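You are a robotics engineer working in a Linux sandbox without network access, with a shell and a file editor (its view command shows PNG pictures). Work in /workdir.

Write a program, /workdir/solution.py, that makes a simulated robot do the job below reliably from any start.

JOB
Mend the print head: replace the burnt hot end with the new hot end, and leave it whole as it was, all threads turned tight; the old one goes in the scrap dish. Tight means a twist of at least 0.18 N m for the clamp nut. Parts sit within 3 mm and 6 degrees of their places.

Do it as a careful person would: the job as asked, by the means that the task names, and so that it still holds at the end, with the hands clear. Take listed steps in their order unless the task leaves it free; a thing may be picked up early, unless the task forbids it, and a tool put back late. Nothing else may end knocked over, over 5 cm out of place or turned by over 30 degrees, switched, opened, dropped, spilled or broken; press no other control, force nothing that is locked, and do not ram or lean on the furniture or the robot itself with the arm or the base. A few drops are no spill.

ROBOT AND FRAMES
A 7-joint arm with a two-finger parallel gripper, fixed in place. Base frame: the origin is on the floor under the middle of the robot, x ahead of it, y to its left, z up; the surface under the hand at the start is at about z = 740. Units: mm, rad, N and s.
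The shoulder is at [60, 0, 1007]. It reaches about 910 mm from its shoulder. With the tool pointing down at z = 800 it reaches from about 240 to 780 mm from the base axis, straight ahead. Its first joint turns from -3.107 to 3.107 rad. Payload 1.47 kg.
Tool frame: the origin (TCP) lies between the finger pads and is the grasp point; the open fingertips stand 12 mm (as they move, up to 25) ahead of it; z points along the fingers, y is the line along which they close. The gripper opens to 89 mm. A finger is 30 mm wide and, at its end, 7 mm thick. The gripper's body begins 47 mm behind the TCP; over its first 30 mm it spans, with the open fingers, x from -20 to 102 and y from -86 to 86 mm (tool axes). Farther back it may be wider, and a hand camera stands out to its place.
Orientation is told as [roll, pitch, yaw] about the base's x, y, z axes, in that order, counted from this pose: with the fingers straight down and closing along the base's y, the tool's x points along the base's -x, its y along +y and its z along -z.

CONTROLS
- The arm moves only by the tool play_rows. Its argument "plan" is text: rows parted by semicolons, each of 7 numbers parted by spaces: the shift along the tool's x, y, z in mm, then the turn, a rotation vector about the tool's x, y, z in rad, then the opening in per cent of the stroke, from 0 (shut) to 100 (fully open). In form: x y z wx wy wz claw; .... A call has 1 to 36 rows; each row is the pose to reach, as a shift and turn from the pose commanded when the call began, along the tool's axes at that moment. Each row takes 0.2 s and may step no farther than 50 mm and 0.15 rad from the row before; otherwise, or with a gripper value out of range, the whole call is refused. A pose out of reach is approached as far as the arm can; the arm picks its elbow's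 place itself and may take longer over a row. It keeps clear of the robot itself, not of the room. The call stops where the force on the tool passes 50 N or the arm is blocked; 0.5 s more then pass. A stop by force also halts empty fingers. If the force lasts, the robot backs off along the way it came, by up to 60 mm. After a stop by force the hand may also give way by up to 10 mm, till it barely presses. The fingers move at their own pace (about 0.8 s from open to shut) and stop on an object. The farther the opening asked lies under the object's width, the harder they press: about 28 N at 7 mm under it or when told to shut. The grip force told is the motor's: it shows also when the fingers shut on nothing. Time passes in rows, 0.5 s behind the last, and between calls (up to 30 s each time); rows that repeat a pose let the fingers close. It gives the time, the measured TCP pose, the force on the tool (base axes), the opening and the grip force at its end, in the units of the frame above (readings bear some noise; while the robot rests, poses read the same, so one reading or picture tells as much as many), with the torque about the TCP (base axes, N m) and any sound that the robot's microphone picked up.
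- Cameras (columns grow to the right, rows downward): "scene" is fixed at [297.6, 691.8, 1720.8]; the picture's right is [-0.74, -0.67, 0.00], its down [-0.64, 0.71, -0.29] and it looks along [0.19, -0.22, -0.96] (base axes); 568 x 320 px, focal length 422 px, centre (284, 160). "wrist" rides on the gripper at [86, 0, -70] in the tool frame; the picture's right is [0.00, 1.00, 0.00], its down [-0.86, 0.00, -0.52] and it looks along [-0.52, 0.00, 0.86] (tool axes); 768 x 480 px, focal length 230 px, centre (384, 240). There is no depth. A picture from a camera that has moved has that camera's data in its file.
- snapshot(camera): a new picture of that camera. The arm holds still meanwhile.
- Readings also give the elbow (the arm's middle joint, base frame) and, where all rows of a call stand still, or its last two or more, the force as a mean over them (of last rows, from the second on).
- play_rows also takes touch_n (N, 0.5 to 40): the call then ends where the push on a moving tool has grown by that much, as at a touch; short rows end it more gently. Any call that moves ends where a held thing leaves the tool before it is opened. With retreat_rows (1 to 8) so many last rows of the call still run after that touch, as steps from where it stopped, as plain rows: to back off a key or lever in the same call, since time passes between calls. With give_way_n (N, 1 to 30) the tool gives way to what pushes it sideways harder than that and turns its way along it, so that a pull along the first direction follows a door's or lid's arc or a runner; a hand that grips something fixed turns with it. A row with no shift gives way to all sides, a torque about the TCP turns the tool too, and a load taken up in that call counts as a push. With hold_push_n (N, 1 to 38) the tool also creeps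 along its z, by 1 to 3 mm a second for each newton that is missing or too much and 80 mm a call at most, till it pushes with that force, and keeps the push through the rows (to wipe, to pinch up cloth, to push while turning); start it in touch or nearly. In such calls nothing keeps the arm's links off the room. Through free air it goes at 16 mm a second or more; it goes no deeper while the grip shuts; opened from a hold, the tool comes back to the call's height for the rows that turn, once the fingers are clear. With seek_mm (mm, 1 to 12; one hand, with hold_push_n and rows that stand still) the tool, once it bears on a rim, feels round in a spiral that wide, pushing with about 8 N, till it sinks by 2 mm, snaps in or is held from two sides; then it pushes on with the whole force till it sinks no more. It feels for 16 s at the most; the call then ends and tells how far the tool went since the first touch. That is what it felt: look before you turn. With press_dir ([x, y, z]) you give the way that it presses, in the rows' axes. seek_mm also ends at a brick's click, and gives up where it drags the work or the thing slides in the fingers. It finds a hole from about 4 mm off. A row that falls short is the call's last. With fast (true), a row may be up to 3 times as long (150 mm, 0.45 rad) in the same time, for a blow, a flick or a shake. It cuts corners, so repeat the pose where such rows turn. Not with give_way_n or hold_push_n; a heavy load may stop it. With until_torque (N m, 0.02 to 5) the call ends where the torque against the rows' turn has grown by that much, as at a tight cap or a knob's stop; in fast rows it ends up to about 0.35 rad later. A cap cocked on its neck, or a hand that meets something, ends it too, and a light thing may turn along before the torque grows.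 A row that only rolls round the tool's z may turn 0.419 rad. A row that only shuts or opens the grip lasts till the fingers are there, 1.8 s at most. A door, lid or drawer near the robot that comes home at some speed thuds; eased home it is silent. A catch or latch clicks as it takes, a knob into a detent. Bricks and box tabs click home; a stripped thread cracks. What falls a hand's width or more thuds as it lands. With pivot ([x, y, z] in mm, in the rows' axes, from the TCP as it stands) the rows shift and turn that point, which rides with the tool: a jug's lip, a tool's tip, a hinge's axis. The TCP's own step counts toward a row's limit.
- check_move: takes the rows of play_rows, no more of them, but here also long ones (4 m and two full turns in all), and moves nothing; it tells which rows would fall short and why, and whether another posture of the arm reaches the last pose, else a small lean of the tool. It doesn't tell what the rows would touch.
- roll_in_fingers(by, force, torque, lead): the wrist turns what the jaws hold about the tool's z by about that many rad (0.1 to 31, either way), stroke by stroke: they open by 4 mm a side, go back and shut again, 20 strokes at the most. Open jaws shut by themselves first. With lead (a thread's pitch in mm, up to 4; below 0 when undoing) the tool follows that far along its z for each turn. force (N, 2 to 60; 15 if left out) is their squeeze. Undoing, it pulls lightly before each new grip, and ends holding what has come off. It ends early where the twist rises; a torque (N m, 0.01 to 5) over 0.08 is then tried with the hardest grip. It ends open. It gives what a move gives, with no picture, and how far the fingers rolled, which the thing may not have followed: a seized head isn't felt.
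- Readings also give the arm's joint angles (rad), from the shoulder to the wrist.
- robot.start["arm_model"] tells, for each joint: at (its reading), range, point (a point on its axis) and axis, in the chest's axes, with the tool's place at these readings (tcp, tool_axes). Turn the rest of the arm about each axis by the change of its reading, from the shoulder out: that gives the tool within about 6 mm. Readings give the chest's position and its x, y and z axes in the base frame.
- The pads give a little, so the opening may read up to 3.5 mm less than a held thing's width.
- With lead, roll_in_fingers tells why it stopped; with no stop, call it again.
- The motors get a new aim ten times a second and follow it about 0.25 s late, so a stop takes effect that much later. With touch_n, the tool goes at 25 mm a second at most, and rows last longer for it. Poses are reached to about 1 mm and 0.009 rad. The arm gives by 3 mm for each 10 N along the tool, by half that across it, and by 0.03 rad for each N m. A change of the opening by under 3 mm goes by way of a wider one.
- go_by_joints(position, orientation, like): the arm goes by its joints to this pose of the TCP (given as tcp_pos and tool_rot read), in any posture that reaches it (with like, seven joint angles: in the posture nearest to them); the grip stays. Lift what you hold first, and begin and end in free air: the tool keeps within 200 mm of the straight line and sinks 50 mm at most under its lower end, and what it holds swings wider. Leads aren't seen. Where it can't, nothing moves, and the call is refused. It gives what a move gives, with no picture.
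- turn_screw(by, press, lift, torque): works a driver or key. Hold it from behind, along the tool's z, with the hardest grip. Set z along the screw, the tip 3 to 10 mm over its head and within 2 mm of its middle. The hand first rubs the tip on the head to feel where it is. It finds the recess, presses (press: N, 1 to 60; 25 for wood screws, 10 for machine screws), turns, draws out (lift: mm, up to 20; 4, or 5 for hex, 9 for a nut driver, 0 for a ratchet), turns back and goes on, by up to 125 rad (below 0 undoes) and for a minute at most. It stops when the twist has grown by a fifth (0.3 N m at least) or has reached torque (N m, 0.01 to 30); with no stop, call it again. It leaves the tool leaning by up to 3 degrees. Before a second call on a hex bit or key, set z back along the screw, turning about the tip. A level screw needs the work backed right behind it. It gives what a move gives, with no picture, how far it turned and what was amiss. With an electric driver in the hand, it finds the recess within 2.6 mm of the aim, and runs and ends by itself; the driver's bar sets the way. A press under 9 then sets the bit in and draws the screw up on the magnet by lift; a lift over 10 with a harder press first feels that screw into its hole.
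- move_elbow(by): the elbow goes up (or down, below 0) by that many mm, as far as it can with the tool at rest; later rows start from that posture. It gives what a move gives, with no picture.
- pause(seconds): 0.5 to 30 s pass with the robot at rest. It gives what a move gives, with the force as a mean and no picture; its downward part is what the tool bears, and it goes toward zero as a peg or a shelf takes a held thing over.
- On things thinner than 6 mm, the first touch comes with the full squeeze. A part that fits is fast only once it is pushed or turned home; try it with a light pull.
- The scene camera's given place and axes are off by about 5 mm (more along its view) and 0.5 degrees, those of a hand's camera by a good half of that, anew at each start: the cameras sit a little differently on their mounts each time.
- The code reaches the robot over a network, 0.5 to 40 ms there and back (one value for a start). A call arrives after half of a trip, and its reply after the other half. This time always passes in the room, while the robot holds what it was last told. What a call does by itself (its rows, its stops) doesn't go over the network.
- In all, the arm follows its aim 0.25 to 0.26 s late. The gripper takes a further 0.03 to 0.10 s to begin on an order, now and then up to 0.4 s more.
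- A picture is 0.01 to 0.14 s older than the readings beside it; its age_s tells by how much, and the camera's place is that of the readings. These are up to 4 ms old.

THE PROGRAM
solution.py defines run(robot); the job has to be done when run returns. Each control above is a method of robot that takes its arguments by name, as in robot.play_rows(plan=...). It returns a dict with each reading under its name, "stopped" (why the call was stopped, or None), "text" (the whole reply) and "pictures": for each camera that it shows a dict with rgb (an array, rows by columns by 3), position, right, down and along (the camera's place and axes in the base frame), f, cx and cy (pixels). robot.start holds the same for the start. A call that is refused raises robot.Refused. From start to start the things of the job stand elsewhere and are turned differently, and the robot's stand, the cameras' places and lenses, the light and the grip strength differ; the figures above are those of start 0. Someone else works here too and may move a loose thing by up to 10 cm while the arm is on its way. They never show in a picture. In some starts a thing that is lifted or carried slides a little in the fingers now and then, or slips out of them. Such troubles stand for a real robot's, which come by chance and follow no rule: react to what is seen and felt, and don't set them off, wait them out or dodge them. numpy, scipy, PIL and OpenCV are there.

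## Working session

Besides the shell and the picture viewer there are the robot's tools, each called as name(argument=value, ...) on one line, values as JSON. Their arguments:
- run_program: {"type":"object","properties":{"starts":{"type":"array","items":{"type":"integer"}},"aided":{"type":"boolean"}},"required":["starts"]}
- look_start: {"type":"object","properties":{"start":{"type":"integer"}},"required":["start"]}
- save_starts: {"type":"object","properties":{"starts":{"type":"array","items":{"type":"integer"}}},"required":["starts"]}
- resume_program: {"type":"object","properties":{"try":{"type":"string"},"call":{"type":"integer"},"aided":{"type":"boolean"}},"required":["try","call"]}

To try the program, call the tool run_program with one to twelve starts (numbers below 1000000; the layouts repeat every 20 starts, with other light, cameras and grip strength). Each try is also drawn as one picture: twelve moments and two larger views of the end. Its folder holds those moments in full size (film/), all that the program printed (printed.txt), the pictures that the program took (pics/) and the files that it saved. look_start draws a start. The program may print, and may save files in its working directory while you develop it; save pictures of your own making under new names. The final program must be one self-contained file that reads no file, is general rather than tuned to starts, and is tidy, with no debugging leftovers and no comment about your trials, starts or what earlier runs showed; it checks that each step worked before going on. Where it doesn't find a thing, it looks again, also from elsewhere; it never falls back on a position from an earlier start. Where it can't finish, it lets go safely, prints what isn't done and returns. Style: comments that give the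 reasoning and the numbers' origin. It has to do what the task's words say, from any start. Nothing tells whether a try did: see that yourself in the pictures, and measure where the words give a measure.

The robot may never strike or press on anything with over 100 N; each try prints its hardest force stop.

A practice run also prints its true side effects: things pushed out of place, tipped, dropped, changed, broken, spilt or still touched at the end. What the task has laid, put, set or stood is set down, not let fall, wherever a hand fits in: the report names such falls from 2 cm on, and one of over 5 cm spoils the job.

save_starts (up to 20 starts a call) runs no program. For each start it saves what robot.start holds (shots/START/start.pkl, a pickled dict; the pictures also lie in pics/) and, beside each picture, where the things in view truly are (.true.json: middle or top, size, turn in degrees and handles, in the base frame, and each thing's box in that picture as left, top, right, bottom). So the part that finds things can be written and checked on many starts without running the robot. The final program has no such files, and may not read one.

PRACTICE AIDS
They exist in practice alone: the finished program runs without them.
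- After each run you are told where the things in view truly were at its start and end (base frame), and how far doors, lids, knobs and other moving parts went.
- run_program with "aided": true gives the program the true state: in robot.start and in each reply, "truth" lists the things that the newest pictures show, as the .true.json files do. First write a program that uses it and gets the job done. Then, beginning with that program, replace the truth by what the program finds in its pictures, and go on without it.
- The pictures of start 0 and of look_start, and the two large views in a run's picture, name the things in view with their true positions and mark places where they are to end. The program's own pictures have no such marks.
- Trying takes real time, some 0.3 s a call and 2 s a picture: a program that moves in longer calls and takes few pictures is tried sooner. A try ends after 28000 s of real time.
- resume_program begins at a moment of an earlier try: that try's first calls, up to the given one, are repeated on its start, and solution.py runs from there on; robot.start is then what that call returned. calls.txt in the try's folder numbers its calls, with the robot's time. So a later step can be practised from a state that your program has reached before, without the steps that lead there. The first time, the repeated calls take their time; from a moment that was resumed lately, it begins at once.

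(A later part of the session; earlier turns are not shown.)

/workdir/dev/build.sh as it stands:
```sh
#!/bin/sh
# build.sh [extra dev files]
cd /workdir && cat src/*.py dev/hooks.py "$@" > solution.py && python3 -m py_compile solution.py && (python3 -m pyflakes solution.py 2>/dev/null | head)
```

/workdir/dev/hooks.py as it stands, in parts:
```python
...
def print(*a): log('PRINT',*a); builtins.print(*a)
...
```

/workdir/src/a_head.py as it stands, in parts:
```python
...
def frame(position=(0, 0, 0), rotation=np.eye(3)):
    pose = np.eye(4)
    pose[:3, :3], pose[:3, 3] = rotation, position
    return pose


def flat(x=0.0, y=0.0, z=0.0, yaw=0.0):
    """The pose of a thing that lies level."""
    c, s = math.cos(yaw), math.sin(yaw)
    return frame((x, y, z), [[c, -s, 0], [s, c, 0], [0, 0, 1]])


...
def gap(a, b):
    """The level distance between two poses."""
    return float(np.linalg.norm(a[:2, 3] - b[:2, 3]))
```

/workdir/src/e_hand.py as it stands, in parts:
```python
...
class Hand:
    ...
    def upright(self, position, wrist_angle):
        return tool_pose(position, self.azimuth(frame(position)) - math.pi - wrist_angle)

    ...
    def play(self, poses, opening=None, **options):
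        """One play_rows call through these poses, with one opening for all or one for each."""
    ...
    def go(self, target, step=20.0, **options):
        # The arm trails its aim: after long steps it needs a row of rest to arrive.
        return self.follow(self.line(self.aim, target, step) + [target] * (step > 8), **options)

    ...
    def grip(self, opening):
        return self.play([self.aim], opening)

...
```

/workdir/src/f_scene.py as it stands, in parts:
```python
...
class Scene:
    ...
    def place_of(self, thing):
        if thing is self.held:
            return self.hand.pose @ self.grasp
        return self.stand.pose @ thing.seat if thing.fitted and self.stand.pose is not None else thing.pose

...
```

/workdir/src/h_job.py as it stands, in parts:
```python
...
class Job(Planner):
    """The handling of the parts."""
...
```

run_program(starts=[1000,1001,1002,1003,1004,1005,1006,1007,1008,1009,1010,1011], aided=false)

```text
start 1000: the program ran to its end; ended at 679 s after 269 calls; force stops 0; side effects: none; picture: runs/032_start1000/film.png
truly, at the start (base frame, mm): print head stand middle [444.0, 488.0, 765.0], turned -101.0 degrees; new hot end middle [647.0, 585.0, 747.0], turned -164.0 degrees; clamp bar middle [444.0, 488.0, 780.0], turned -101.0 degrees; cooling fan middle [444.0, 488.0, 785.0], turned -101.0 degrees; fan cowl middle [444.0, 488.0, 779.0], turned -101.0 degrees; burnt hot end middle [434.0, 489.0, 765.0], turned -101.0 degrees; dish top [494.0, 288.0, 744.0], turned -131.0 degrees; scrap dish middle [494.0, 288.0, 754.0], turned -131.0 degrees; print head leaflet middle [656.0, 219.0, 873.0], turned -136.0 degrees
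truly, at the end (base frame, mm): print head stand middle [442.0, 487.0, 765.0], turned -101.0 degrees; new hot end middle [433.0, 489.0, 765.0], turned -101.0 degrees; clamp bar middle [442.0, 486.0, 780.0], turned -101.0 degrees; cooling fan middle [442.0, 486.0, 785.0], turned -101.0 degrees; fan cowl middle [442.0, 487.0, 779.0], turned -101.0 degrees; burnt hot end middle [495.0, 288.0, 751.0], turned -41.0 degrees; dish top [494.0, 288.0, 744.0], turned -131.0 degrees; scrap dish middle [494.0, 288.0, 754.0], turned -131.0 degrees; print head leaflet middle [656.0, 219.0, 873.0], turned -136.0 degrees; short spacer middle [675.0, 753.0, 745.0], turned -135.0 degrees; short spacer middle [711.0, 718.0, 745.0], turned -135.0 degrees; long spacer middle [746.0, 683.0, 751.0], turned -135.0 degrees; thumb nut middle [785.0, 644.0, 747.0], turned -135.0 degrees; pillar middle [710.0, 789.0, 757.0], turned -135.0 degrees; pillar middle [746.0, 753.0, 757.0], turned -135.0 degrees; pillar middle [781.0, 718.0, 757.0], turned -135.0 degrees
The new hot end is in, the head is whole and tight, and the burnt one is in the scrap dish.

start 1001: the program ran to its end; ended at 824 s after 250 calls; force stops 0; side effects: none; picture: runs/032_start1001/film.png
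truly, at the start (base frame, mm): print head stand middle [527.0, 13.0, 765.0], turned -126.0 degrees; new hot end middle [529.0, 304.0, 747.0], turned -122.0 degrees; clamp bar middle [527.0, 13.0, 780.0], turned -126.0 degrees; cooling fan middle [527.0, 13.0, 785.0], turned -126.0 degrees; fan cowl middle [527.0, 13.0, 779.0], turned -126.0 degrees; burnt hot end middle [519.0, 19.0, 765.0], turned -126.0 degrees; dish top [687.0, -32.0, 744.0], turned -87.0 degrees; scrap dish middle [687.0, -32.0, 754.0], turned -87.0 degrees
truly, at the end (base frame, mm): print head stand middle [526.0, 13.0, 765.0], turned -126.0 degrees; new hot end middle [519.0, 19.0, 765.0], turned -126.0 degrees; clamp bar middle [525.0, 13.0, 780.0], turned -126.0 degrees; cooling fan middle [526.0, 13.0, 785.0], turned -126.0 degrees; fan cowl middle [526.0, 13.0, 779.0], turned -126.0 degrees; burnt hot end middle [687.0, -33.0, 751.0], turned -176.0 degrees; dish top [687.0, -32.0, 744.0], turned -87.0 degrees; scrap dish middle [687.0, -32.0, 754.0], turned -87.0 degrees; print head leaflet middle [855.0, 56.0, 873.0], turned -89.0 degrees
The new hot end is in, the head is whole and tight, and the burnt one is in the scrap dish.

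start 1002: the program ran to its end; ended at 661 s after 257 calls; force stops 0; side effects: none; picture: runs/032_start1002/film.png
truly, at the start (base frame, mm): print head stand middle [602.0, -74.0, 765.0], turned -99.0 degrees; new hot end middle [536.0, 239.0, 747.0], turned 75.0 degrees; cooling fan middle [602.0, -74.0, 785.0], turned -99.0 degrees; fan cowl middle [602.0, -74.0, 779.0], turned -99.0 degrees; burnt hot end middle [593.0, -72.0, 765.0], turned -99.0 degrees; dish top [791.0, -44.0, 744.0], turned -88.0 degrees
truly, at the end (base frame, mm): print head stand middle [602.0, -74.0, 765.0], turned -99.0 degrees; new hot end middle [593.0, -73.0, 765.0], turned -99.0 degrees; clamp bar middle [601.0, -74.0, 780.0], turned -99.0 degrees; cooling fan middle [601.0, -74.0, 785.0], turned -99.0 degrees; fan cowl middle [602.0, -74.0, 779.0], turned -99.0 degrees; burnt hot end middle [789.0, -42.0, 751.0], turned 2.0 degrees; dish top [791.0, -44.0, 744.0], turned -88.0 degrees; scrap dish middle [791.0, -44.0, 754.0], turned -88.0 degrees; print head leaflet middle [970.0, -7.0, 873.0], turned -91.0 degrees
The new hot end is in, the head is whole and tight, and the burnt one is in the scrap dish.

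start 1003: the program ran to its end; ended at 659 s after 247 calls; force stops 0; side effects: none; picture: runs/032_start1003/film.png
truly, at the start (base frame, mm): print head stand middle [636.0, 58.0, 765.0], turned -98.0 degrees; new hot end middle [464.0, -37.0, 747.0], turned -103.0 degrees; cooling fan middle [636.0, 58.0, 785.0], turned -98.0 degrees; fan cowl middle [636.0, 58.0, 779.0], turned -98.0 degrees; burnt hot end middle [626.0, 59.0, 765.0], turned -98.0 degrees; dish top [570.0, -187.0, 744.0], turned -102.0 degrees; scrap dish middle [570.0, -187.0, 754.0], turned -102.0 degrees; short spacer middle [495.0, 360.0, 745.0], turned -90.0 degrees; short spacer middle [545.0, 360.0, 745.0], turned -90.0 degrees; long spacer middle [595.0, 360.0, 751.0], turned -90.0 degrees
truly, at the end (base frame, mm): print head stand middle [635.0, 58.0, 765.0], turned -98.0 degrees; new hot end middle [626.0, 59.0, 765.0], turned -98.0 degrees; clamp bar middle [635.0, 58.0, 780.0], turned -98.0 degrees; cooling fan middle [634.0, 58.0, 785.0], turned -98.0 degrees; fan cowl middle [635.0, 58.0, 779.0], turned -98.0 degrees; burnt hot end middle [571.0, -186.0, 751.0], turned -12.0 degrees; dish top [570.0, -187.0, 744.0], turned -102.0 degrees; print head leaflet middle [873.0, -35.0, 873.0], turned -91.0 degrees; scrap dish middle [570.0, -187.0, 754.0], turned -102.0 degrees; thumb nut middle [650.0, 360.0, 747.0], turned -90.0 degrees; pillar middle [645.0, 410.0, 757.0], turned -90.0 degrees
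The new hot end is in, the head is whole and tight, and the burnt one is in the scrap dish.

start 1004: the program ran to its end; ended at 793 s after 266 calls; force stops 0; side effects: none; picture: runs/032_start1004/film.png
truly, at the start (base frame, mm): print head stand middle [463.0, 393.0, 765.0], turned -56.0 degrees; new hot end middle [507.0, 563.0, 747.0], turned 129.0 degrees; cooling fan middle [463.0, 393.0, 785.0], turned -56.0 degrees; fan cowl middle [463.0, 393.0, 779.0], turned -56.0 degrees; burnt hot end middle [455.0, 387.0, 765.0], turned -56.0 degrees; dish top [651.0, 273.0, 744.0], turned -70.0 degrees; scrap dish middle [651.0, 273.0, 754.0], turned -70.0 degrees
truly, at the end (base frame, mm): print head stand middle [463.0, 392.0, 765.0], turned -56.0 degrees; new hot end middle [455.0, 386.0, 765.0], turned -57.0 degrees; clamp bar middle [462.0, 392.0, 780.0], turned -57.0 degrees; cooling fan middle [463.0, 392.0, 785.0], turned -56.0 degrees; fan cowl middle [463.0, 392.0, 779.0], turned -56.0 degrees; burnt hot end middle [652.0, 274.0, 751.0], turned 20.0 degrees; dish top [651.0, 273.0, 744.0], turned -70.0 degrees; scrap dish middle [651.0, 273.0, 754.0], turned -70.0 degrees; print head leaflet middle [870.0, 370.0, 873.0], turned -87.0 degrees; long spacer middle [595.0, 760.0, 751.0], turned -90.0 degrees
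The new hot end is in, the head is whole and tight, and the burnt one is in the scrap dish.

start 1005: the program ran to its end; ended at 632 s after 246 calls; force stops 0; side effects: none; picture: runs/032_start1005/film.png
truly, at the start (base frame, mm): print head stand middle [720.0, 237.0, 765.0], turned -86.0 degrees; new hot end middle [625.0, 385.0, 747.0], turned -169.0 degrees; cooling fan middle [720.0, 237.0, 785.0], turned -86.0 degrees; fan cowl middle [720.0, 237.0, 779.0], turned -86.0 degrees; burnt hot end middle [710.0, 237.0, 765.0], turned -86.0 degrees; dish top [641.0, 9.0, 744.0], turned -74.0 degrees; scrap dish middle [641.0, 9.0, 754.0], turned -74.0 degrees
truly, at the end (base frame, mm): print head stand middle [719.0, 237.0, 765.0], turned -86.0 degrees; new hot end middle [710.0, 237.0, 765.0], turned -86.0 degrees; clamp bar middle [719.0, 238.0, 780.0], turned -86.0 degrees; cooling fan middle [720.0, 238.0, 785.0], turned -86.0 degrees; fan cowl middle [719.0, 237.0, 779.0], turned -85.0 degrees; burnt hot end middle [642.0, 11.0, 751.0], turned 16.0 degrees; dish top [641.0, 9.0, 744.0], turned -74.0 degrees; print head leaflet middle [917.0, 147.0, 873.0], turned -92.0 degrees; scrap dish middle [641.0, 9.0, 754.0], turned -74.0 degrees; thumb nut middle [700.0, 560.0, 747.0], turned -90.0 degrees; long spacer middle [645.0, 560.0, 751.0], turned -90.0 degrees; short spacer middle [595.0, 560.0, 745.0], turned -90.0 degrees; short spacer middle [545.0, 560.0, 745.0], turned -90.0 degrees; pillar middle [695.0, 610.0, 757.0], turned -90.0 degrees; thumb nut middle [750.0, 605.0, 747.0], turned -90.0 degrees; pillar middle [645.0, 610.0, 757.0], turned -90.0 degrees
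The new hot end is in, the head is whole and tight, and the burnt one is in the scrap dish.

start 1006: the program ran to its end; ended at 654 s after 261 calls; force stops 0; side effects: none; picture: runs/032_start1006/film.png
truly, at the start (base frame, mm): print head stand middle [573.0, 46.0, 765.0], turned -65.0 degrees; new hot end middle [726.0, 319.0, 747.0], turned 171.0 degrees; clamp bar middle [573.0, 46.0, 780.0], turned -65.0 degrees; cooling fan middle [573.0, 46.0, 785.0], turned -65.0 degrees; fan cowl middle [573.0, 46.0, 779.0], turned -65.0 degrees; burnt hot end middle [564.0, 42.0, 765.0], turned -65.0 degrees; dish top [747.0, -16.0, 744.0], turned -103.0 degrees; scrap dish middle [747.0, -16.0, 754.0], turned -103.0 degrees
truly, at the end (base frame, mm): print head stand middle [572.0, 45.0, 765.0], turned -65.0 degrees; new hot end middle [563.0, 42.0, 765.0], turned -65.0 degrees; clamp bar middle [571.0, 46.0, 780.0], turned -65.0 degrees; cooling fan middle [571.0, 45.0, 785.0], turned -65.0 degrees; fan cowl middle [572.0, 45.0, 779.0], turned -65.0 degrees; burnt hot end middle [747.0, -16.0, 751.0], turned 166.0 degrees; dish top [747.0, -16.0, 744.0], turned -103.0 degrees; scrap dish middle [747.0, -16.0, 754.0], turned -103.0 degrees; print head leaflet middle [968.0, 101.0, 873.0], turned -89.0 degrees
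The new hot end is in, the head is whole and tight, and the burnt one is in the scrap dish.

start 1007: the program ran to its end; ended at 814 s after 256 calls; force stops 0; side effects: none; picture: runs/032_start1007/film.png
truly, at the start (base frame, mm): print head stand middle [492.0, 137.0, 765.0], turned -72.0 degrees; new hot end middle [678.0, 94.0, 747.0], turned -160.0 degrees; cooling fan middle [493.0, 137.0, 785.0], turned -72.0 degrees; fan cowl middle [492.0, 137.0, 779.0], turned -72.0 degrees; burnt hot end middle [483.0, 134.0, 765.0], turned -72.0 degrees; dish top [578.0, -90.0, 744.0], turned -64.0 degrees; pillar middle [495.0, 460.0, 757.0], turned -90.0 degrees; short spacer middle [495.0, 410.0, 745.0], turned -90.0 degrees; pillar middle [545.0, 460.0, 757.0], turned -90.0 degrees; short spacer middle [545.0, 410.0, 745.0], turned -90.0 degrees; long spacer middle [595.0, 410.0, 751.0], turned -90.0 degrees; pillar middle [595.0, 460.0, 757.0], turned -90.0 degrees; pillar middle [645.0, 460.0, 757.0], turned -90.0 degrees
truly, at the end (base frame, mm): print head stand middle [491.0, 138.0, 765.0], turned -72.0 degrees; new hot end middle [482.0, 134.0, 765.0], turned -72.0 degrees; clamp bar middle [491.0, 138.0, 780.0], turned -73.0 degrees; cooling fan middle [491.0, 137.0, 785.0], turned -72.0 degrees; fan cowl middle [491.0, 138.0, 779.0], turned -72.0 degrees; burnt hot end middle [579.0, -89.0, 751.0], turned 26.0 degrees; dish top [579.0, -90.0, 744.0], turned -64.0 degrees; scrap dish middle [579.0, -90.0, 754.0], turned -64.0 degrees; pillar middle [495.0, 460.0, 757.0], turned -90.0 degrees; pillar middle [545.0, 460.0, 757.0], turned -90.0 degrees; pillar middle [595.0, 460.0, 757.0], turned -90.0 degrees; print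 head leaflet middle [855.0, 26.0, 873.0], turned -91.0 degrees; pillar middle [645.0, 460.0, 757.0], turned -90.0 degrees; thumb nut middle [700.0, 455.0, 747.0], turned -90.0 degrees
The new hot end is in, the head is whole and tight, and the burnt one is in the scrap dish.

start 1008: the program ran to its end; ended at 811 s after 260 calls; force stops 0; side effects: none; picture: runs/032_start1008/film.png
truly, at the start (base frame, mm): print head stand middle [701.0, 105.0, 765.0], turned -126.0 degrees; new hot end middle [527.0, 67.0, 747.0], turned 137.0 degrees; clamp bar middle [701.0, 105.0, 780.0], turned -126.0 degrees; cooling fan middle [701.0, 105.0, 785.0], turned -126.0 degrees; fan cowl middle [701.0, 105.0, 779.0], turned -126.0 degrees; burnt hot end middle [694.0, 111.0, 765.0], turned -126.0 degrees; dish top [732.0, -105.0, 744.0], turned -103.0 degrees; pillar middle [545.0, 460.0, 757.0], turned -90.0 degrees; short spacer middle [545.0, 410.0, 745.0], turned -90.0 degrees; pillar middle [595.0, 460.0, 757.0], turned -90.0 degrees; short spacer middle [595.0, 410.0, 745.0], turned -90.0 degrees; long spacer middle [645.0, 410.0, 751.0], turned -90.0 degrees; pillar middle [645.0, 460.0, 757.0], turned -90.0 degrees; pillar middle [695.0, 460.0, 757.0], turned -90.0 degrees; thumb nut middle [700.0, 410.0, 747.0], turned -90.0 degrees
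truly, at the end (base frame, mm): print head stand middle [701.0, 105.0, 765.0], turned -127.0 degrees; new hot end middle [693.0, 111.0, 765.0], turned -127.0 degrees; clamp bar middle [701.0, 106.0, 780.0], turned -127.0 degrees; cooling fan middle [701.0, 105.0, 785.0], turned -127.0 degrees; fan cowl middle [701.0, 105.0, 779.0], turned -127.0 degrees; burnt hot end middle [733.0, -105.0, 751.0], turned -14.0 degrees; dish top [732.0, -105.0, 744.0], turned -103.0 degrees; print head leaflet middle [920.0, 33.0, 873.0], turned -90.0 degrees; scrap dish middle [732.0, -105.0, 754.0], turned -103.0 degrees; thumb nut middle [700.0, 410.0, 747.0], turned -90.0 degrees; long spacer middle [645.0, 410.0, 751.0], turned -90.0 degrees; short spacer middle [595.0, 410.0, 745.0], turned -90.0 degrees; short spacer middle [545.0, 410.0, 745.0], turned -90.0 degrees; pillar middle [695.0, 460.0, 757.0], turned -90.0 degrees; thumb nut middle [750.0, 455.0, 747.0], turned -90.0 degrees; pillar middle [645.0, 460.0, 757.0], turned -90.0 degrees
The new hot end is in, the head is whole and tight, and the burnt one is in the scrap dish.

start 1009: the program ran to its end; ended at 683 s after 264 calls; force stops 0; side effects: none; picture: runs/032_start1009/film.png
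truly, at the start (base frame, mm): print head stand middle [540.0, 53.0, 765.0], turned -65.0 degrees; new hot end middle [564.0, 229.0, 747.0], turned -155.0 degrees; clamp bar middle [540.0, 53.0, 780.0], turned -65.0 degrees; cooling fan middle [540.0, 53.0, 785.0], turned -65.0 degrees; fan cowl middle [540.0, 53.0, 779.0], turned -65.0 degrees; burnt hot end middle [532.0, 49.0, 765.0], turned -65.0 degrees; dish top [605.0, -136.0, 744.0], turned -92.0 degrees; scrap dish middle [605.0, -136.0, 754.0], turned -92.0 degrees; print head leaflet middle [852.0, 2.0, 873.0], turned -89.0 degrees
truly, at the end (base frame, mm): print head stand middle [540.0, 53.0, 765.0], turned -65.0 degrees; new hot end middle [531.0, 49.0, 765.0], turned -65.0 degrees; clamp bar middle [540.0, 53.0, 780.0], turned -65.0 degrees; cooling fan middle [540.0, 53.0, 785.0], turned -64.0 degrees; fan cowl middle [540.0, 53.0, 779.0], turned -64.0 degrees; burnt hot end middle [605.0, -136.0, 751.0], turned 178.0 degrees; dish top [605.0, -136.0, 744.0], turned -92.0 degrees; scrap dish middle [605.0, -136.0, 754.0], turned -92.0 degrees; print head leaflet middle [852.0, 2.0, 873.0], turned -89.0 degrees; thumb nut middle [650.0, 410.0, 747.0], turned -90.0 degrees
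The new hot end is in, the head is whole and tight, and the burnt one is in the scrap dish.

start 1010: the program ran to its end; ended at 740 s after 275 calls; force stops 0; side effects: none; picture: runs/032_start1010/film.png
truly, at the start (base frame, mm): print head stand middle [570.0, 192.0, 765.0], turned -73.0 degrees; new hot end middle [768.0, 405.0, 747.0], turned -34.0 degrees; cooling fan middle [570.0, 192.0, 785.0], turned -73.0 degrees; fan cowl middle [570.0, 192.0, 779.0], turned -73.0 degrees; burnt hot end middle [561.0, 189.0, 765.0], turned -73.0 degrees; dish top [724.0, 50.0, 744.0], turned -93.0 degrees
truly, at the end (base frame, mm): print head stand middle [569.0, 192.0, 765.0], turned -73.0 degrees; new hot end middle [561.0, 188.0, 765.0], turned -73.0 degrees; clamp bar middle [569.0, 191.0, 780.0], turned -73.0 degrees; cooling fan middle [570.0, 192.0, 785.0], turned -73.0 degrees; fan cowl middle [569.0, 192.0, 779.0], turned -73.0 degrees; burnt hot end middle [725.0, 49.0, 751.0], turned 177.0 degrees; dish top [724.0, 50.0, 744.0], turned -93.0 degrees; scrap dish middle [724.0, 50.0, 754.0], turned -93.0 degrees; print head leaflet middle [905.0, 103.0, 873.0], turned -90.0 degrees; short spacer middle [545.0, 510.0, 745.0], turned -90.0 degrees; short spacer middle [595.0, 510.0, 745.0], turned -90.0 degrees; long spacer middle [645.0, 510.0, 751.0], turned -90.0 degrees; thumb nut middle [700.0, 510.0, 747.0], turned -90.0 degrees; pillar middle [545.0, 560.0, 757.0], turned -90.0 degrees; pillar middle [595.0, 560.0, 757.0], turned -90.0 degrees; pillar middle [645.0, 560.0, 757.0], turned -90.0 degrees
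The new hot end is in, the head is whole and tight, and the burnt one is in the scrap dish.

start 1011: the program ran to its end; ended at 842 s after 264 calls; force stops 0; side effects: none; picture: runs/032_start1011/film.png
truly, at the start (base frame, mm): print head stand middle [475.0, 117.0, 765.0], turned -80.0 degrees; new hot end middle [622.0, 103.0, 747.0], turned -86.0 degrees; clamp bar middle [475.0, 117.0, 780.0], turned -80.0 degrees; cooling fan middle [475.0, 117.0, 785.0], turned -80.0 degrees; fan cowl middle [475.0, 117.0, 779.0], turned -80.0 degrees; burnt hot end middle [465.0, 115.0, 765.0], turned -80.0 degrees; dish top [685.0, -12.0, 744.0], turned -75.0 degrees; short spacer middle [495.0, 410.0, 745.0], turned -90.0 degrees; short spacer middle [545.0, 410.0, 745.0], turned -90.0 degrees; long spacer middle [595.0, 410.0, 751.0], turned -90.0 degrees; pillar middle [495.0, 460.0, 757.0], turned -90.0 degrees; scrap dish middle [685.0, -12.0, 754.0], turned -75.0 degrees; pillar middle [545.0, 460.0, 757.0], turned -90.0 degrees; thumb nut middle [650.0, 410.0, 747.0], turned -90.0 degrees; pillar middle [595.0, 460.0, 757.0], turned -90.0 degrees
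truly, at the end (base frame, mm): print head stand middle [474.0, 116.0, 765.0], turned -80.0 degrees; new hot end middle [464.0, 115.0, 765.0], turned -80.0 degrees; clamp bar middle [474.0, 117.0, 780.0], turned -80.0 degrees; cooling fan middle [474.0, 116.0, 785.0], turned -80.0 degrees; fan cowl middle [474.0, 117.0, 779.0], turned -80.0 degrees; burnt hot end middle [685.0, -13.0, 751.0], turned -165.0 degrees; dish top [685.0, -12.0, 744.0], turned -75.0 degrees; scrap dish middle [685.0, -12.0, 754.0], turned -75.0 degrees; pillar middle [495.0, 460.0, 757.0], turned -90.0 degrees; thumb nut middle [650.0, 410.0, 747.0], turned -90.0 degrees; pillar middle [545.0, 460.0, 757.0], turned -90.0 degrees; pillar middle [595.0, 460.0, 757.0], turned -90.0 degrees; pillar middle [645.0, 460.0, 757.0], turned -90.0 degrees; print head leaflet middle [877.0, -46.0, 873.0], turned -91.0 degrees; thumb nut middle [700.0, 455.0, 747.0], turned -90.0 degrees
Trying again: the new hot end slipped out of the fingers.
The new hot end is in, the head is whole and tight, and the burnt one is in the scrap dish.
```

View /workdir/runs/032_start1011/film.png

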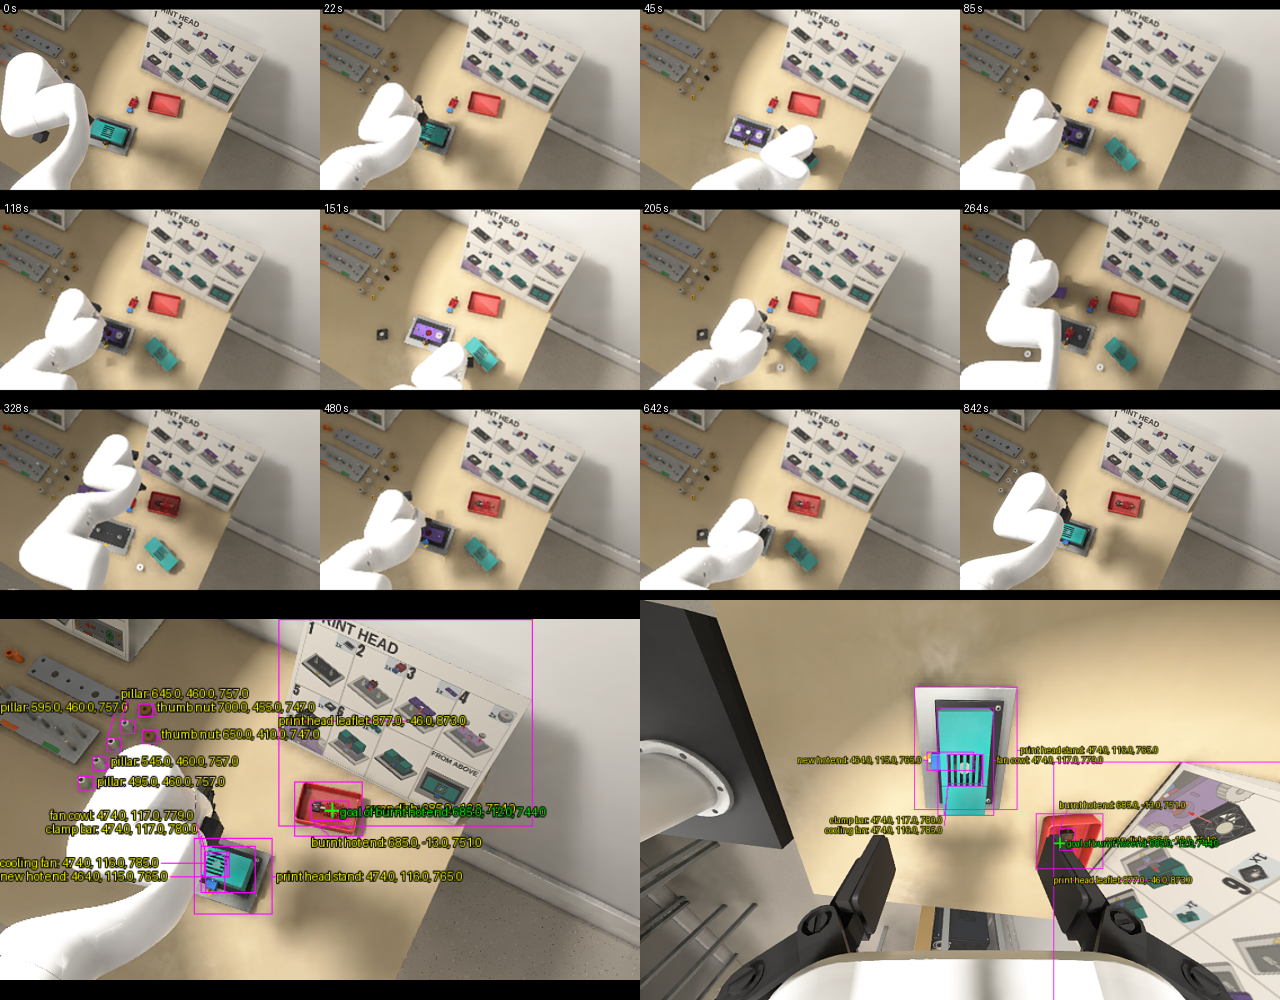

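```bash
cd /workdir && grep -n roll_in runs/032_start1011/calls.txt | cut -c1-400; ls runs/032_start1011/pics | head -5; ls runs/032_start1011/pics | wc -l; grep -h "roll_in" runs/031_start5/log.txt | cut -c1-420
```

```text
187:187 480.1 s roll_in_fingers
189:189 492.7 s roll_in_fingers
216:216 642.5 s roll_in_fingers
218:218 703.5 s roll_in_fingers
221:221 784.1 s roll_in_fingers
000_scene.json
000_scene.png
000_wrist.json
000_wrist.png
002_scene.json
104
[872|933]    #354 roll_in_fingers {'by': 31, 'force': 15, 'lead': 1, 'torque': 0.36} [715.5, 281.8, 814.5] F [-0.01, 0.02, 0.03] o 38.4 q7 0.592 fingers rolled: 5.149 | strokes: 4 | stopped: the twist at the wrist rose to the torque asked for
[900|965]    #356 roll_in_fingers {'by': 31, 'force': 15, 'lead': 1, 'torque': 0.36} [714.9, 281.3, 813.8] F [-0.07, -0.3, -0.08] o 38.4 q7 0.182 fingers rolled: 4.765 | strokes: 5 | stopped: the twist at the wrist rose to the torque asked for
[1087|1141]    #415 roll_in_fingers {'by': 31, 'force': 15, 'lead': 1, 'torque': 0.36} [721.6, 194.2, 813.3] F [-0.19, 0.16, 0.07] o 38.5 q7 1.136 fingers rolled: 4.695 | strokes: 4 | stopped: the twist at the wrist rose to the torque asked for
[1118|1152]    #417 roll_in_fingers {'by': 31, 'force': 15, 'lead': 1, 'torque': 0.36} [722.2, 193.5, 813.4] F [0.01, 0.12, 0.07] o 38.5 q7 -0.25 fingers rolled: 0.035 | strokes: 2 | stopped: the twist at the wrist rose to the torque asked for
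```

```bash
cd /workdir && cp solution.py /tmp/final_032.py && ls dev && grep -l "ft_torque" dev/*.py; for s in 1000 1001 1004 1007 1008 1011; do echo $s $(grep roll_in runs/032_start$s/calls.txt | awk '{printf "%s(%s) ", $1,$2}'); done; sed -n 184,194p runs/032_start1011/calls.txt
```

```text
build.sh
e1.py
e2.py
e3.py
e4.py
e5.py
e6.py
e7.py
ed.py
final.py
geo.py
hooks.py
lib.py
m1.py
mont.py
mount1.npy
p1.py
p2.py
p3.py
r1.py
s1.py
slips.py
t1.py
t10.py
t11.py
t2.py
t3.py
t4.py
t5.py
t6.py
t7.py
t8.py
t9.py
util.py
x0.py
x1.py
x2.py
x3.py
x4.py
y1.py
y2.py
y3.py
y4.py
y5.py
y6.py
dev/lib.py
dev/x0.py
dev/x1.py
dev/y3.py
1000 197(489.7) 199(504.0) 226(605.6) 228(621.9)
1001 172(429.2) 174(498.5) 205(612.2) 207(688.5) 210(767.4)
1004 193(473.0) 195(535.2) 197(576.7) 225(683.0) 227(738.5)
1007 183(468.1) 185(528.8) 188(595.9) 215(707.4) 217(759.7)
1008 178(450.3) 180(523.3) 182(550.8) 217(661.8) 219(739.7) 221(756.4)
1011 187(480.1) 189(492.7) 216(642.5) 218(703.5) 221(784.1)
184 439.4 s play_rows
185 444.0 s play_rows
186 445.5 s play_rows
187 480.1 s roll_in_fingers
188 481.2 s play_rows
189 492.7 s roll_in_fingers
190 493.9 s play_rows
191 495.3 s play_rows
192 495.3 s snapshot
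193 499.0 s play_rows
194 501.6 s play_rows
```

```bash
cd /workdir && cat dev/y3.py; echo ----; cat dev/y6.py | head -40
```

```text
def _ladder(s):
    h=s.hand; nut=s.nuts[0]
    def tr():
        t=s.robot.snapshot(camera='wrist')['truth']
        return [(x['name'][:9],x['yaw'],x['centre']) for x in t if x['name']=='print head stand' or x['name']=='clamp nut' and x['centre'][2]>770 and gap(frame(x['centre']),h.pose)<20]
    s.take_hold(nut); s.nut_level=h.aim[2,3]; log('orig',tr())
    def probe(way,n):
        h.grip(0); h.play([h.aim@flat(z=2.5)]*2); base=h.aim.copy()
        for k in range(n):
            p=base@flat(yaw=way*0.02*k); T=[]
            for j in range(4): h.play([p]); T.append(h.reply['ft_torque'][2])
            log('   twist',k,np.round(np.mean(T),3),np.array(T),h.reply['tool_rot'][2],tr() if k%2==0 else '')
        h.play([h.pose])
    probe(-1,14)
    s.stroke(-1,1,regrip=False)
    h.grip(34); h.go(h.upright([*h.aim[:2,3],s.nut_level],-0.5))
    for tq in LADDER:
        r=h.resync(s.robot.roll_in_fingers(by=31,force=15,lead=1,torque=tq)); h.asked=h.opening
        log('LADDER',tq,tr())
        h.go(h.upright([*s.place_of(nut)[:2,3],s.nut_level],-0.5))
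LADDER=(0.1,0.14,0.18,0.22,0.28,0.34,0.4,0.5,0.65,0.9)
def _steps(s):
    yield 'find',s.survey
    yield 'cowl',s.take_off,s.cowl
    yield 'fan',s.take_off,s.fan
    yield 'ladder',_ladder,s
Job.steps=_steps
----
def probe(j):
    h=j.hand
    for opening in (37,70):
      for deg in (45,56,62,68,74,80) if opening==37 else (45,62):
        base=h.upright([420,-90,TABLE_Z+60],math.pi/2)
        if (base@flat(-200))[1,3]>-90: base=h.upright([420,-90,TABLE_Z+60],-math.pi/2)
        tool=base@nudge([0,0,0,0,math.radians(deg),0])
        j.fly(tool,opening)
        t=j.feel(raised(tool,-55),3,3)
        pts=apply(h.pose,hand_points(opening,opening))
        log('PROBE',opening,deg,t,h.pose[:3,3],'model low',pts[:,2].min()-TABLE_Z,'tips',apply(h.pose,lattice([-15,15],0,finger_reach(opening)))[:,2].min()-TABLE_Z,np.round(h.reply['joint angles'],2))
        h.go(raised(h.aim,40),10)
def steps(s):
    yield 'find',s.survey
    yield 'probe',lambda:probe(s)
Job.steps=steps
```

```bash
cd /workdir && cat > dev/z1.py <<'EOF'
import numpy as np
def run(robot):
    row=lambda z=0,w=0,o=0:f'0 0 {z} 0 0 {w} {o}'
    z0=np.mean([robot.play_rows(plan=row(o=robot.start['opening']/0.889))['ft_torque'][2] for _ in range(6)])
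    r=robot.play_rows(plan=row()); print('opening',r['opening'],'zero',round(z0,3))
    robot.play_rows(plan=row(2.5)+';'+row(2.5))
    out=[]
    for k in range(14):
        r=robot.play_rows(plan=row(w=-0.02)+';'+row(w=-0.02))
        T=[r['ft_torque'][2]]+[robot.play_rows(plan=row())['ft_torque'][2] for _ in range(3)]
        out.append(round(float(np.mean(T)-z0),2))
    print('undo twist per 0.02 rad step',out)
EOF
cp dev/z1.py solution.py
```

```text
(no output)
```

resume_program(try="032_start1011", call=221)

```text
start 1011: the program ran to its end; ended at 518 s after 64 calls; force stops 0; side effects: none; picture: runs/033_start1011/film.png
truly, at the start (base frame, mm): print head stand middle [475.0, 117.0, 765.0], turned -80.0 degrees; new hot end middle [622.0, 103.0, 747.0], turned -86.0 degrees; clamp bar middle [475.0, 117.0, 780.0], turned -80.0 degrees; cooling fan middle [475.0, 117.0, 785.0], turned -80.0 degrees; fan cowl middle [475.0, 117.0, 779.0], turned -80.0 degrees; burnt hot end middle [465.0, 115.0, 765.0], turned -80.0 degrees; dish top [685.0, -12.0, 744.0], turned -75.0 degrees; short spacer middle [495.0, 410.0, 745.0], turned -90.0 degrees; short spacer middle [545.0, 410.0, 745.0], turned -90.0 degrees; long spacer middle [595.0, 410.0, 751.0], turned -90.0 degrees; pillar middle [495.0, 460.0, 757.0], turned -90.0 degrees; scrap dish middle [685.0, -12.0, 754.0], turned -75.0 degrees; pillar middle [545.0, 460.0, 757.0], turned -90.0 degrees; thumb nut middle [650.0, 410.0, 747.0], turned -90.0 degrees; pillar middle [595.0, 460.0, 757.0], turned -90.0 degrees
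truly, at the end (base frame, mm): print head stand middle [504.0, 282.0, 765.0], turned -103.0 degrees; new hot end middle [495.0, 283.0, 765.0], turned -102.0 degrees; clamp bar middle [504.0, 282.0, 780.0], turned -102.0 degrees; cooling fan middle [387.0, 285.0, 745.0], turned -54.0 degrees; clamp nut middle [514.0, 325.0, 790.0], turned -120.0 degrees; clamp nut middle [334.0, 217.0, 747.0], turned 36.0 degrees; fan cowl middle [499.0, -96.0, 761.0], turned -108.0 degrees; burnt hot end middle [685.0, -14.0, 751.0], turned -164.0 degrees; dish top [685.0, -12.0, 744.0], turned -75.0 degrees; short spacer middle [495.0, 410.0, 745.0], turned -90.0 degrees; long spacer middle [595.0, 410.0, 751.0], turned -90.0 degrees; pillar middle [495.0, 460.0, 757.0], turned -90.0 degrees; pillar middle [595.0, 460.0, 757.0], turned -90.0 degrees; thumb nut middle [650.0, 410.0, 747.0], turned -90.0 degrees; pillar middle [645.0, 460.0, 757.0], turned -90.0 degrees; thumb nut middle [700.0, 455.0, 747.0], turned -90.0 degrees
opening 0.1 zero -0.002
undo twist per 0.02 rad step [-0.01, 0.02, -0.0, 0.0, -0.0, 0.0, 0.01, 0.0, -0.0, 0.01, 0.01, -0.0, 0.01, -0.01]
```

```bash
cd /workdir && cat > dev/z2.py <<'EOF'
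_so=Job.screw_on
def _probe(s,nut):
    _so(s,nut); h=s.hand
    def tr():
        t=s.robot.snapshot(camera='wrist')['truth']
        return [(x['name'][:9],x['yaw'],x['centre'][2]) for x in t if x['name']=='print head stand' or x['name']=='clamp nut' and x['centre'][2]>770 and gap(frame(x['centre']),h.pose)<20]
    def torque(p,n=4): return np.mean([h.play([p])['ft_torque'][2] for _ in range(n)])
    h.go(h.upright([*s.place_of(nut)[:2,3],h.aim[2,3]],-0.5))
    before=tr(); home=h.aim.copy()
    h.grip(0); h.play([h.aim@flat(z=2.5)]*2); base=h.aim.copy(); zero=torque(base,6); T=[]
    for k in range(1,22):
        T.append(round(float(torque(base@flat(yaw=0.008*k))-zero),2))
        if abs(T[-1])>0.25: break
    h.play([base]); h.grip(nut.width+8); h.play([home])
    builtins.print(nut.name,'on-twist',T,'before',before,'after',tr())
Job.screw_on=_probe
_st=Job.steps
Job.steps=lambda s:list(_st(s))[:-2]
EOF
dev/build.sh dev/z2.py
```

```text
(no output)
```

run_program(starts=[1001,1007,1008,1003], aided=true)

```text
start 1001: the program ran to its end; ended at 801 s after 406 calls; force stops 0; side effects: none; picture: runs/034_start1001/film.png
truly, at the start (base frame, mm): print head stand middle [527.0, 13.0, 765.0], turned -126.0 degrees; new hot end middle [529.0, 304.0, 747.0], turned -122.0 degrees; clamp bar middle [527.0, 13.0, 780.0], turned -126.0 degrees; cooling fan middle [527.0, 13.0, 785.0], turned -126.0 degrees; fan cowl middle [527.0, 13.0, 779.0], turned -126.0 degrees; burnt hot end middle [519.0, 19.0, 765.0], turned -126.0 degrees; dish top [687.0, -32.0, 744.0], turned -87.0 degrees; scrap dish middle [687.0, -32.0, 754.0], turned -87.0 degrees
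truly, at the end (base frame, mm): print head stand middle [526.0, 13.0, 765.0], turned -126.0 degrees; new hot end middle [518.0, 19.0, 765.0], turned -126.0 degrees; clamp bar middle [526.0, 14.0, 780.0], turned -126.0 degrees; cooling fan middle [479.0, -159.0, 745.0], turned -148.0 degrees; clamp nut middle [552.0, 49.0, 787.0], turned -118.0 degrees; clamp nut middle [500.0, -22.0, 787.0], turned -118.0 degrees; fan cowl middle [447.0, 209.0, 761.0], turned -99.0 degrees; burnt hot end middle [686.0, -33.0, 751.0], turned -176.0 degrees; dish top [687.0, -32.0, 744.0], turned -87.0 degrees; scrap dish middle [687.0, -32.0, 754.0], turned -87.0 degrees; print head leaflet middle [855.0, 56.0, 873.0], turned -89.0 degrees
first nut on-twist [0.11, 0.13, 0.15, 0.07, 0.11, 0.13, 0.12, 0.13, 0.09, 0.12, 0.07, 0.07, 0.09, 0.13, 0.08, 0.08, 0.06, 0.04, 0.1, 0.04, 0.02] before [('print hea', -126.0, 765.0), ('clamp nut', -116.0, 787.0)] after [('print hea', -126.0, 765.0), ('clamp nut', -117.0, 787.0)]
second nut on-twist [0.08, 0.1, 0.11, 0.07, 0.09, 0.02, 0.06, -0.02, 0.02, 0.01, 0.01, 0.05, 0.03, 0.11, 0.11, 0.12, 0.13, 0.13, 0.12, 0.15, 0.16] before [('print hea', -126.0, 765.0), ('clamp nut', -118.0, 787.0)] after [('print hea', -126.0, 765.0), ('clamp nut', -118.0, 787.0)]
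The new hot end is in, the head is whole and tight, and the burnt one is in the scrap dish.

start 1007: the program ran to its end; ended at 844 s after 407 calls; force stops 0; side effects: none; picture: runs/034_start1007/film.png
truly, at the start (base frame, mm): print head stand middle [492.0, 137.0, 765.0], turned -72.0 degrees; new hot end middle [678.0, 94.0, 747.0], turned -160.0 degrees; cooling fan middle [493.0, 137.0, 785.0], turned -72.0 degrees; fan cowl middle [492.0, 137.0, 779.0], turned -72.0 degrees; burnt hot end middle [483.0, 134.0, 765.0], turned -72.0 degrees; dish top [578.0, -90.0, 744.0], turned -64.0 degrees; pillar middle [495.0, 460.0, 757.0], turned -90.0 degrees; short spacer middle [495.0, 410.0, 745.0], turned -90.0 degrees; pillar middle [545.0, 460.0, 757.0], turned -90.0 degrees; short spacer middle [545.0, 410.0, 745.0], turned -90.0 degrees; long spacer middle [595.0, 410.0, 751.0], turned -90.0 degrees; pillar middle [595.0, 460.0, 757.0], turned -90.0 degrees; pillar middle [645.0, 460.0, 757.0], turned -90.0 degrees
truly, at the end (base frame, mm): print head stand middle [492.0, 138.0, 765.0], turned -72.0 degrees; new hot end middle [483.0, 134.0, 765.0], turned -72.0 degrees; clamp bar middle [492.0, 137.0, 780.0], turned -72.0 degrees; cooling fan middle [456.0, -40.0, 745.0], turned -95.0 degrees; clamp nut middle [479.0, 179.0, 787.0], turned -62.0 degrees; clamp nut middle [505.0, 96.0, 787.0], turned -69.0 degrees; fan cowl middle [377.0, 317.0, 761.0], turned -45.0 degrees; burnt hot end middle [578.0, -89.0, 751.0], turned 26.0 degrees; dish top [579.0, -90.0, 744.0], turned -64.0 degrees; scrap dish middle [579.0, -90.0, 754.0], turned -64.0 degrees; print head leaflet middle [855.0, 26.0, 873.0], turned -91.0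 degrees; short spacer middle [495.0, 410.0, 745.0], turned -90.0 degrees; short spacer middle [545.0, 410.0, 745.0], turned -90.0 degrees; long spacer middle [595.0, 410.0, 751.0], turned -90.0 degrees; thumb nut middle [650.0, 410.0, 747.0], turned -90.0 degrees; pillar middle [495.0, 460.0, 757.0], turned -90.0 degrees
first nut on-twist [0.03, 0.12, 0.13, 0.1, 0.1, 0.12, 0.09, 0.07, 0.05, 0.02, -0.03, 0.01, 0.02, 0.04, 0.09, 0.06, 0.11, 0.13, 0.14, 0.15, 0.15] before [('print hea', -72.0, 765.0), ('clamp nut', -62.0, 787.0)] after [('print hea', -72.0, 765.0), ('clamp nut', -62.0, 787.0)]
second nut on-twist [0.1, 0.08, 0.13, 0.17, 0.12, 0.14, 0.09, 0.21, 0.11, 0.2, 0.08, 0.17, 0.17, 0.2, 0.15, 0.17, 0.16, 0.08, 0.19, 0.2, 0.18] before [('print hea', -72.0, 765.0), ('clamp nut', -65.0, 787.0)] after [('print hea', -72.0, 765.0), ('clamp nut', -69.0, 787.0)]
The new hot end is in, the head is whole and tight, and the burnt one is in the scrap dish.

start 1008: the program ran to its end; ended at 818 s after 421 calls; force stops 0; side effects: none; picture: runs/034_start1008/film.png
truly, at the start (base frame, mm): print head stand middle [701.0, 105.0, 765.0], turned -126.0 degrees; new hot end middle [527.0, 67.0, 747.0], turned 137.0 degrees; clamp bar middle [701.0, 105.0, 780.0], turned -126.0 degrees; cooling fan middle [701.0, 105.0, 785.0], turned -126.0 degrees; fan cowl middle [701.0, 105.0, 779.0], turned -126.0 degrees; burnt hot end middle [694.0, 111.0, 765.0], turned -126.0 degrees; dish top [732.0, -105.0, 744.0], turned -103.0 degrees; pillar middle [545.0, 460.0, 757.0], turned -90.0 degrees; short spacer middle [545.0, 410.0, 745.0], turned -90.0 degrees; pillar middle [595.0, 460.0, 757.0], turned -90.0 degrees; short spacer middle [595.0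, 410.0, 745.0], turned -90.0 degrees; long spacer middle [645.0, 410.0, 751.0], turned -90.0 degrees; pillar middle [645.0, 460.0, 757.0], turned -90.0 degrees; pillar middle [695.0, 460.0, 757.0], turned -90.0 degrees; thumb nut middle [700.0, 410.0, 747.0], turned -90.0 degrees
truly, at the end (base frame, mm): print head stand middle [701.0, 105.0, 765.0], turned -127.0 degrees; new hot end middle [694.0, 111.0, 765.0], turned -127.0 degrees; clamp bar middle [701.0, 105.0, 780.0], turned -127.0 degrees; cooling fan middle [564.0, -10.0, 745.0], turned -136.0 degrees; clamp nut middle [728.0, 140.0, 787.0], turned -122.0 degrees; clamp nut middle [675.0, 69.0, 787.0], turned -125.0 degrees; fan cowl middle [505.0, 188.0, 761.0], turned -113.0 degrees; burnt hot end middle [733.0, -105.0, 751.0], turned 167.0 degrees; dish top [732.0, -105.0, 744.0], turned -103.0 degrees; scrap dish middle [732.0, -105.0, 754.0], turned -103.0 degrees; print head leaflet middle [920.0, 33.0, 873.0], turned -90.0 degrees; long spacer middle [645.0, 410.0, 751.0], turned -90.0 degrees; thumb nut middle [700.0, 410.0, 747.0], turned -90.0 degrees; short spacer middle [595.0, 410.0, 745.0], turned -90.0 degrees; short spacer middle [545.0, 410.0, 745.0], turned -90.0 degrees; pillar middle [695.0, 460.0, 757.0], turned -90.0 degrees
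first nut on-twist [0.15, 0.19, 0.13, 0.15, 0.15, 0.13, 0.14, 0.15, 0.16, 0.14, 0.15, 0.2, 0.12, 0.14, 0.14, 0.16, 0.17, 0.18, 0.13, 0.13, 0.15] before [('print hea', -127.0, 765.0), ('clamp nut', -117.0, 787.0)] after [('print hea', -127.0, 765.0), ('clamp nut', -122.0, 787.0)]
second nut on-twist [0.14, 0.14, 0.17, 0.22, 0.15, 0.16, 0.12, 0.16, 0.17, 0.18, 0.19, 0.16, 0.18, 0.13, 0.14, 0.13, 0.17, 0.12, 0.18, 0.17, 0.14] before [('print hea', -127.0, 765.0), ('clamp nut', -121.0, 787.0)] after [('print hea', -127.0, 765.0), ('clamp nut', -125.0, 787.0)]
The new hot end is in, the head is whole and tight, and the burnt one is in the scrap dish.

start 1003: the program ran to its end; ended at 763 s after 408 calls; force stops 0; side effects: none; picture: runs/034_start1003/film.png
truly, at the start (base frame, mm): print head stand middle [636.0, 58.0, 765.0], turned -98.0 degrees; new hot end middle [464.0, -37.0, 747.0], turned -103.0 degrees; cooling fan middle [636.0, 58.0, 785.0], turned -98.0 degrees; fan cowl middle [636.0, 58.0, 779.0], turned -98.0 degrees; burnt hot end middle [626.0, 59.0, 765.0], turned -98.0 degrees; dish top [570.0, -187.0, 744.0], turned -102.0 degrees; scrap dish middle [570.0, -187.0, 754.0], turned -102.0 degrees; short spacer middle [495.0, 360.0, 745.0], turned -90.0 degrees; short spacer middle [545.0, 360.0, 745.0], turned -90.0 degrees; long spacer middle [595.0, 360.0, 751.0], turned -90.0 degrees
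truly, at the end (base frame, mm): print head stand middle [635.0, 58.0, 765.0], turned -98.0 degrees; new hot end middle [626.0, 60.0, 765.0], turned -98.0 degrees; clamp bar middle [635.0, 58.0, 780.0], turned -98.0 degrees; cooling fan middle [533.0, 205.0, 745.0], turned -80.0 degrees; clamp nut middle [641.0, 102.0, 787.0], turned -86.0 degrees; clamp nut middle [630.0, 14.0, 787.0], turned -98.0 degrees; fan cowl middle [432.0, 110.0, 761.0], turned -87.0 degrees; burnt hot end middle [572.0, -187.0, 751.0], turned -12.0 degrees; dish top [570.0, -187.0, 744.0], turned -102.0 degrees; print head leaflet middle [873.0, -35.0, 873.0], turned -91.0 degrees; scrap dish middle [570.0, -187.0, 754.0], turned -102.0 degrees; long spacer middle [595.0, 360.0, 751.0], turned -90.0 degrees; thumb nut middle [650.0, 360.0, 747.0], turned -90.0 degrees; short spacer middle [545.0, 360.0, 745.0], turned -90.0 degrees; short spacer middle [495.0, 360.0, 745.0], turned -90.0 degrees; pillar middle [645.0, 410.0, 757.0], turned -90.0 degrees
first nut on-twist [-0.0, 0.14, 0.13, 0.13, 0.12, 0.12, 0.17, 0.13, 0.12, 0.12, 0.13, 0.1, 0.12, 0.12, 0.13, 0.01, 0.13, 0.13, 0.11, 0.1, 0.11] before [('print hea', -98.0, 765.0), ('clamp nut', -83.0, 787.0)] after [('print hea', -98.0, 765.0), ('clamp nut', -86.0, 787.0)]
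second nut on-twist [0.12, 0.14, 0.13, 0.12, 0.14, 0.11, 0.16, 0.12, 0.11, 0.12, 0.13, 0.16, 0.13, 0.12, 0.12, 0.11, 0.16, 0.16, 0.07, 0.19, 0.08] before [('print hea', -98.0, 765.0), ('clamp nut', -96.0, 787.0)] after [('print hea', -98.0, 765.0), ('clamp nut', -98.0, 787.0)]
The new hot end is in, the head is whole and tight, and the burnt one is in the scrap dish.
```

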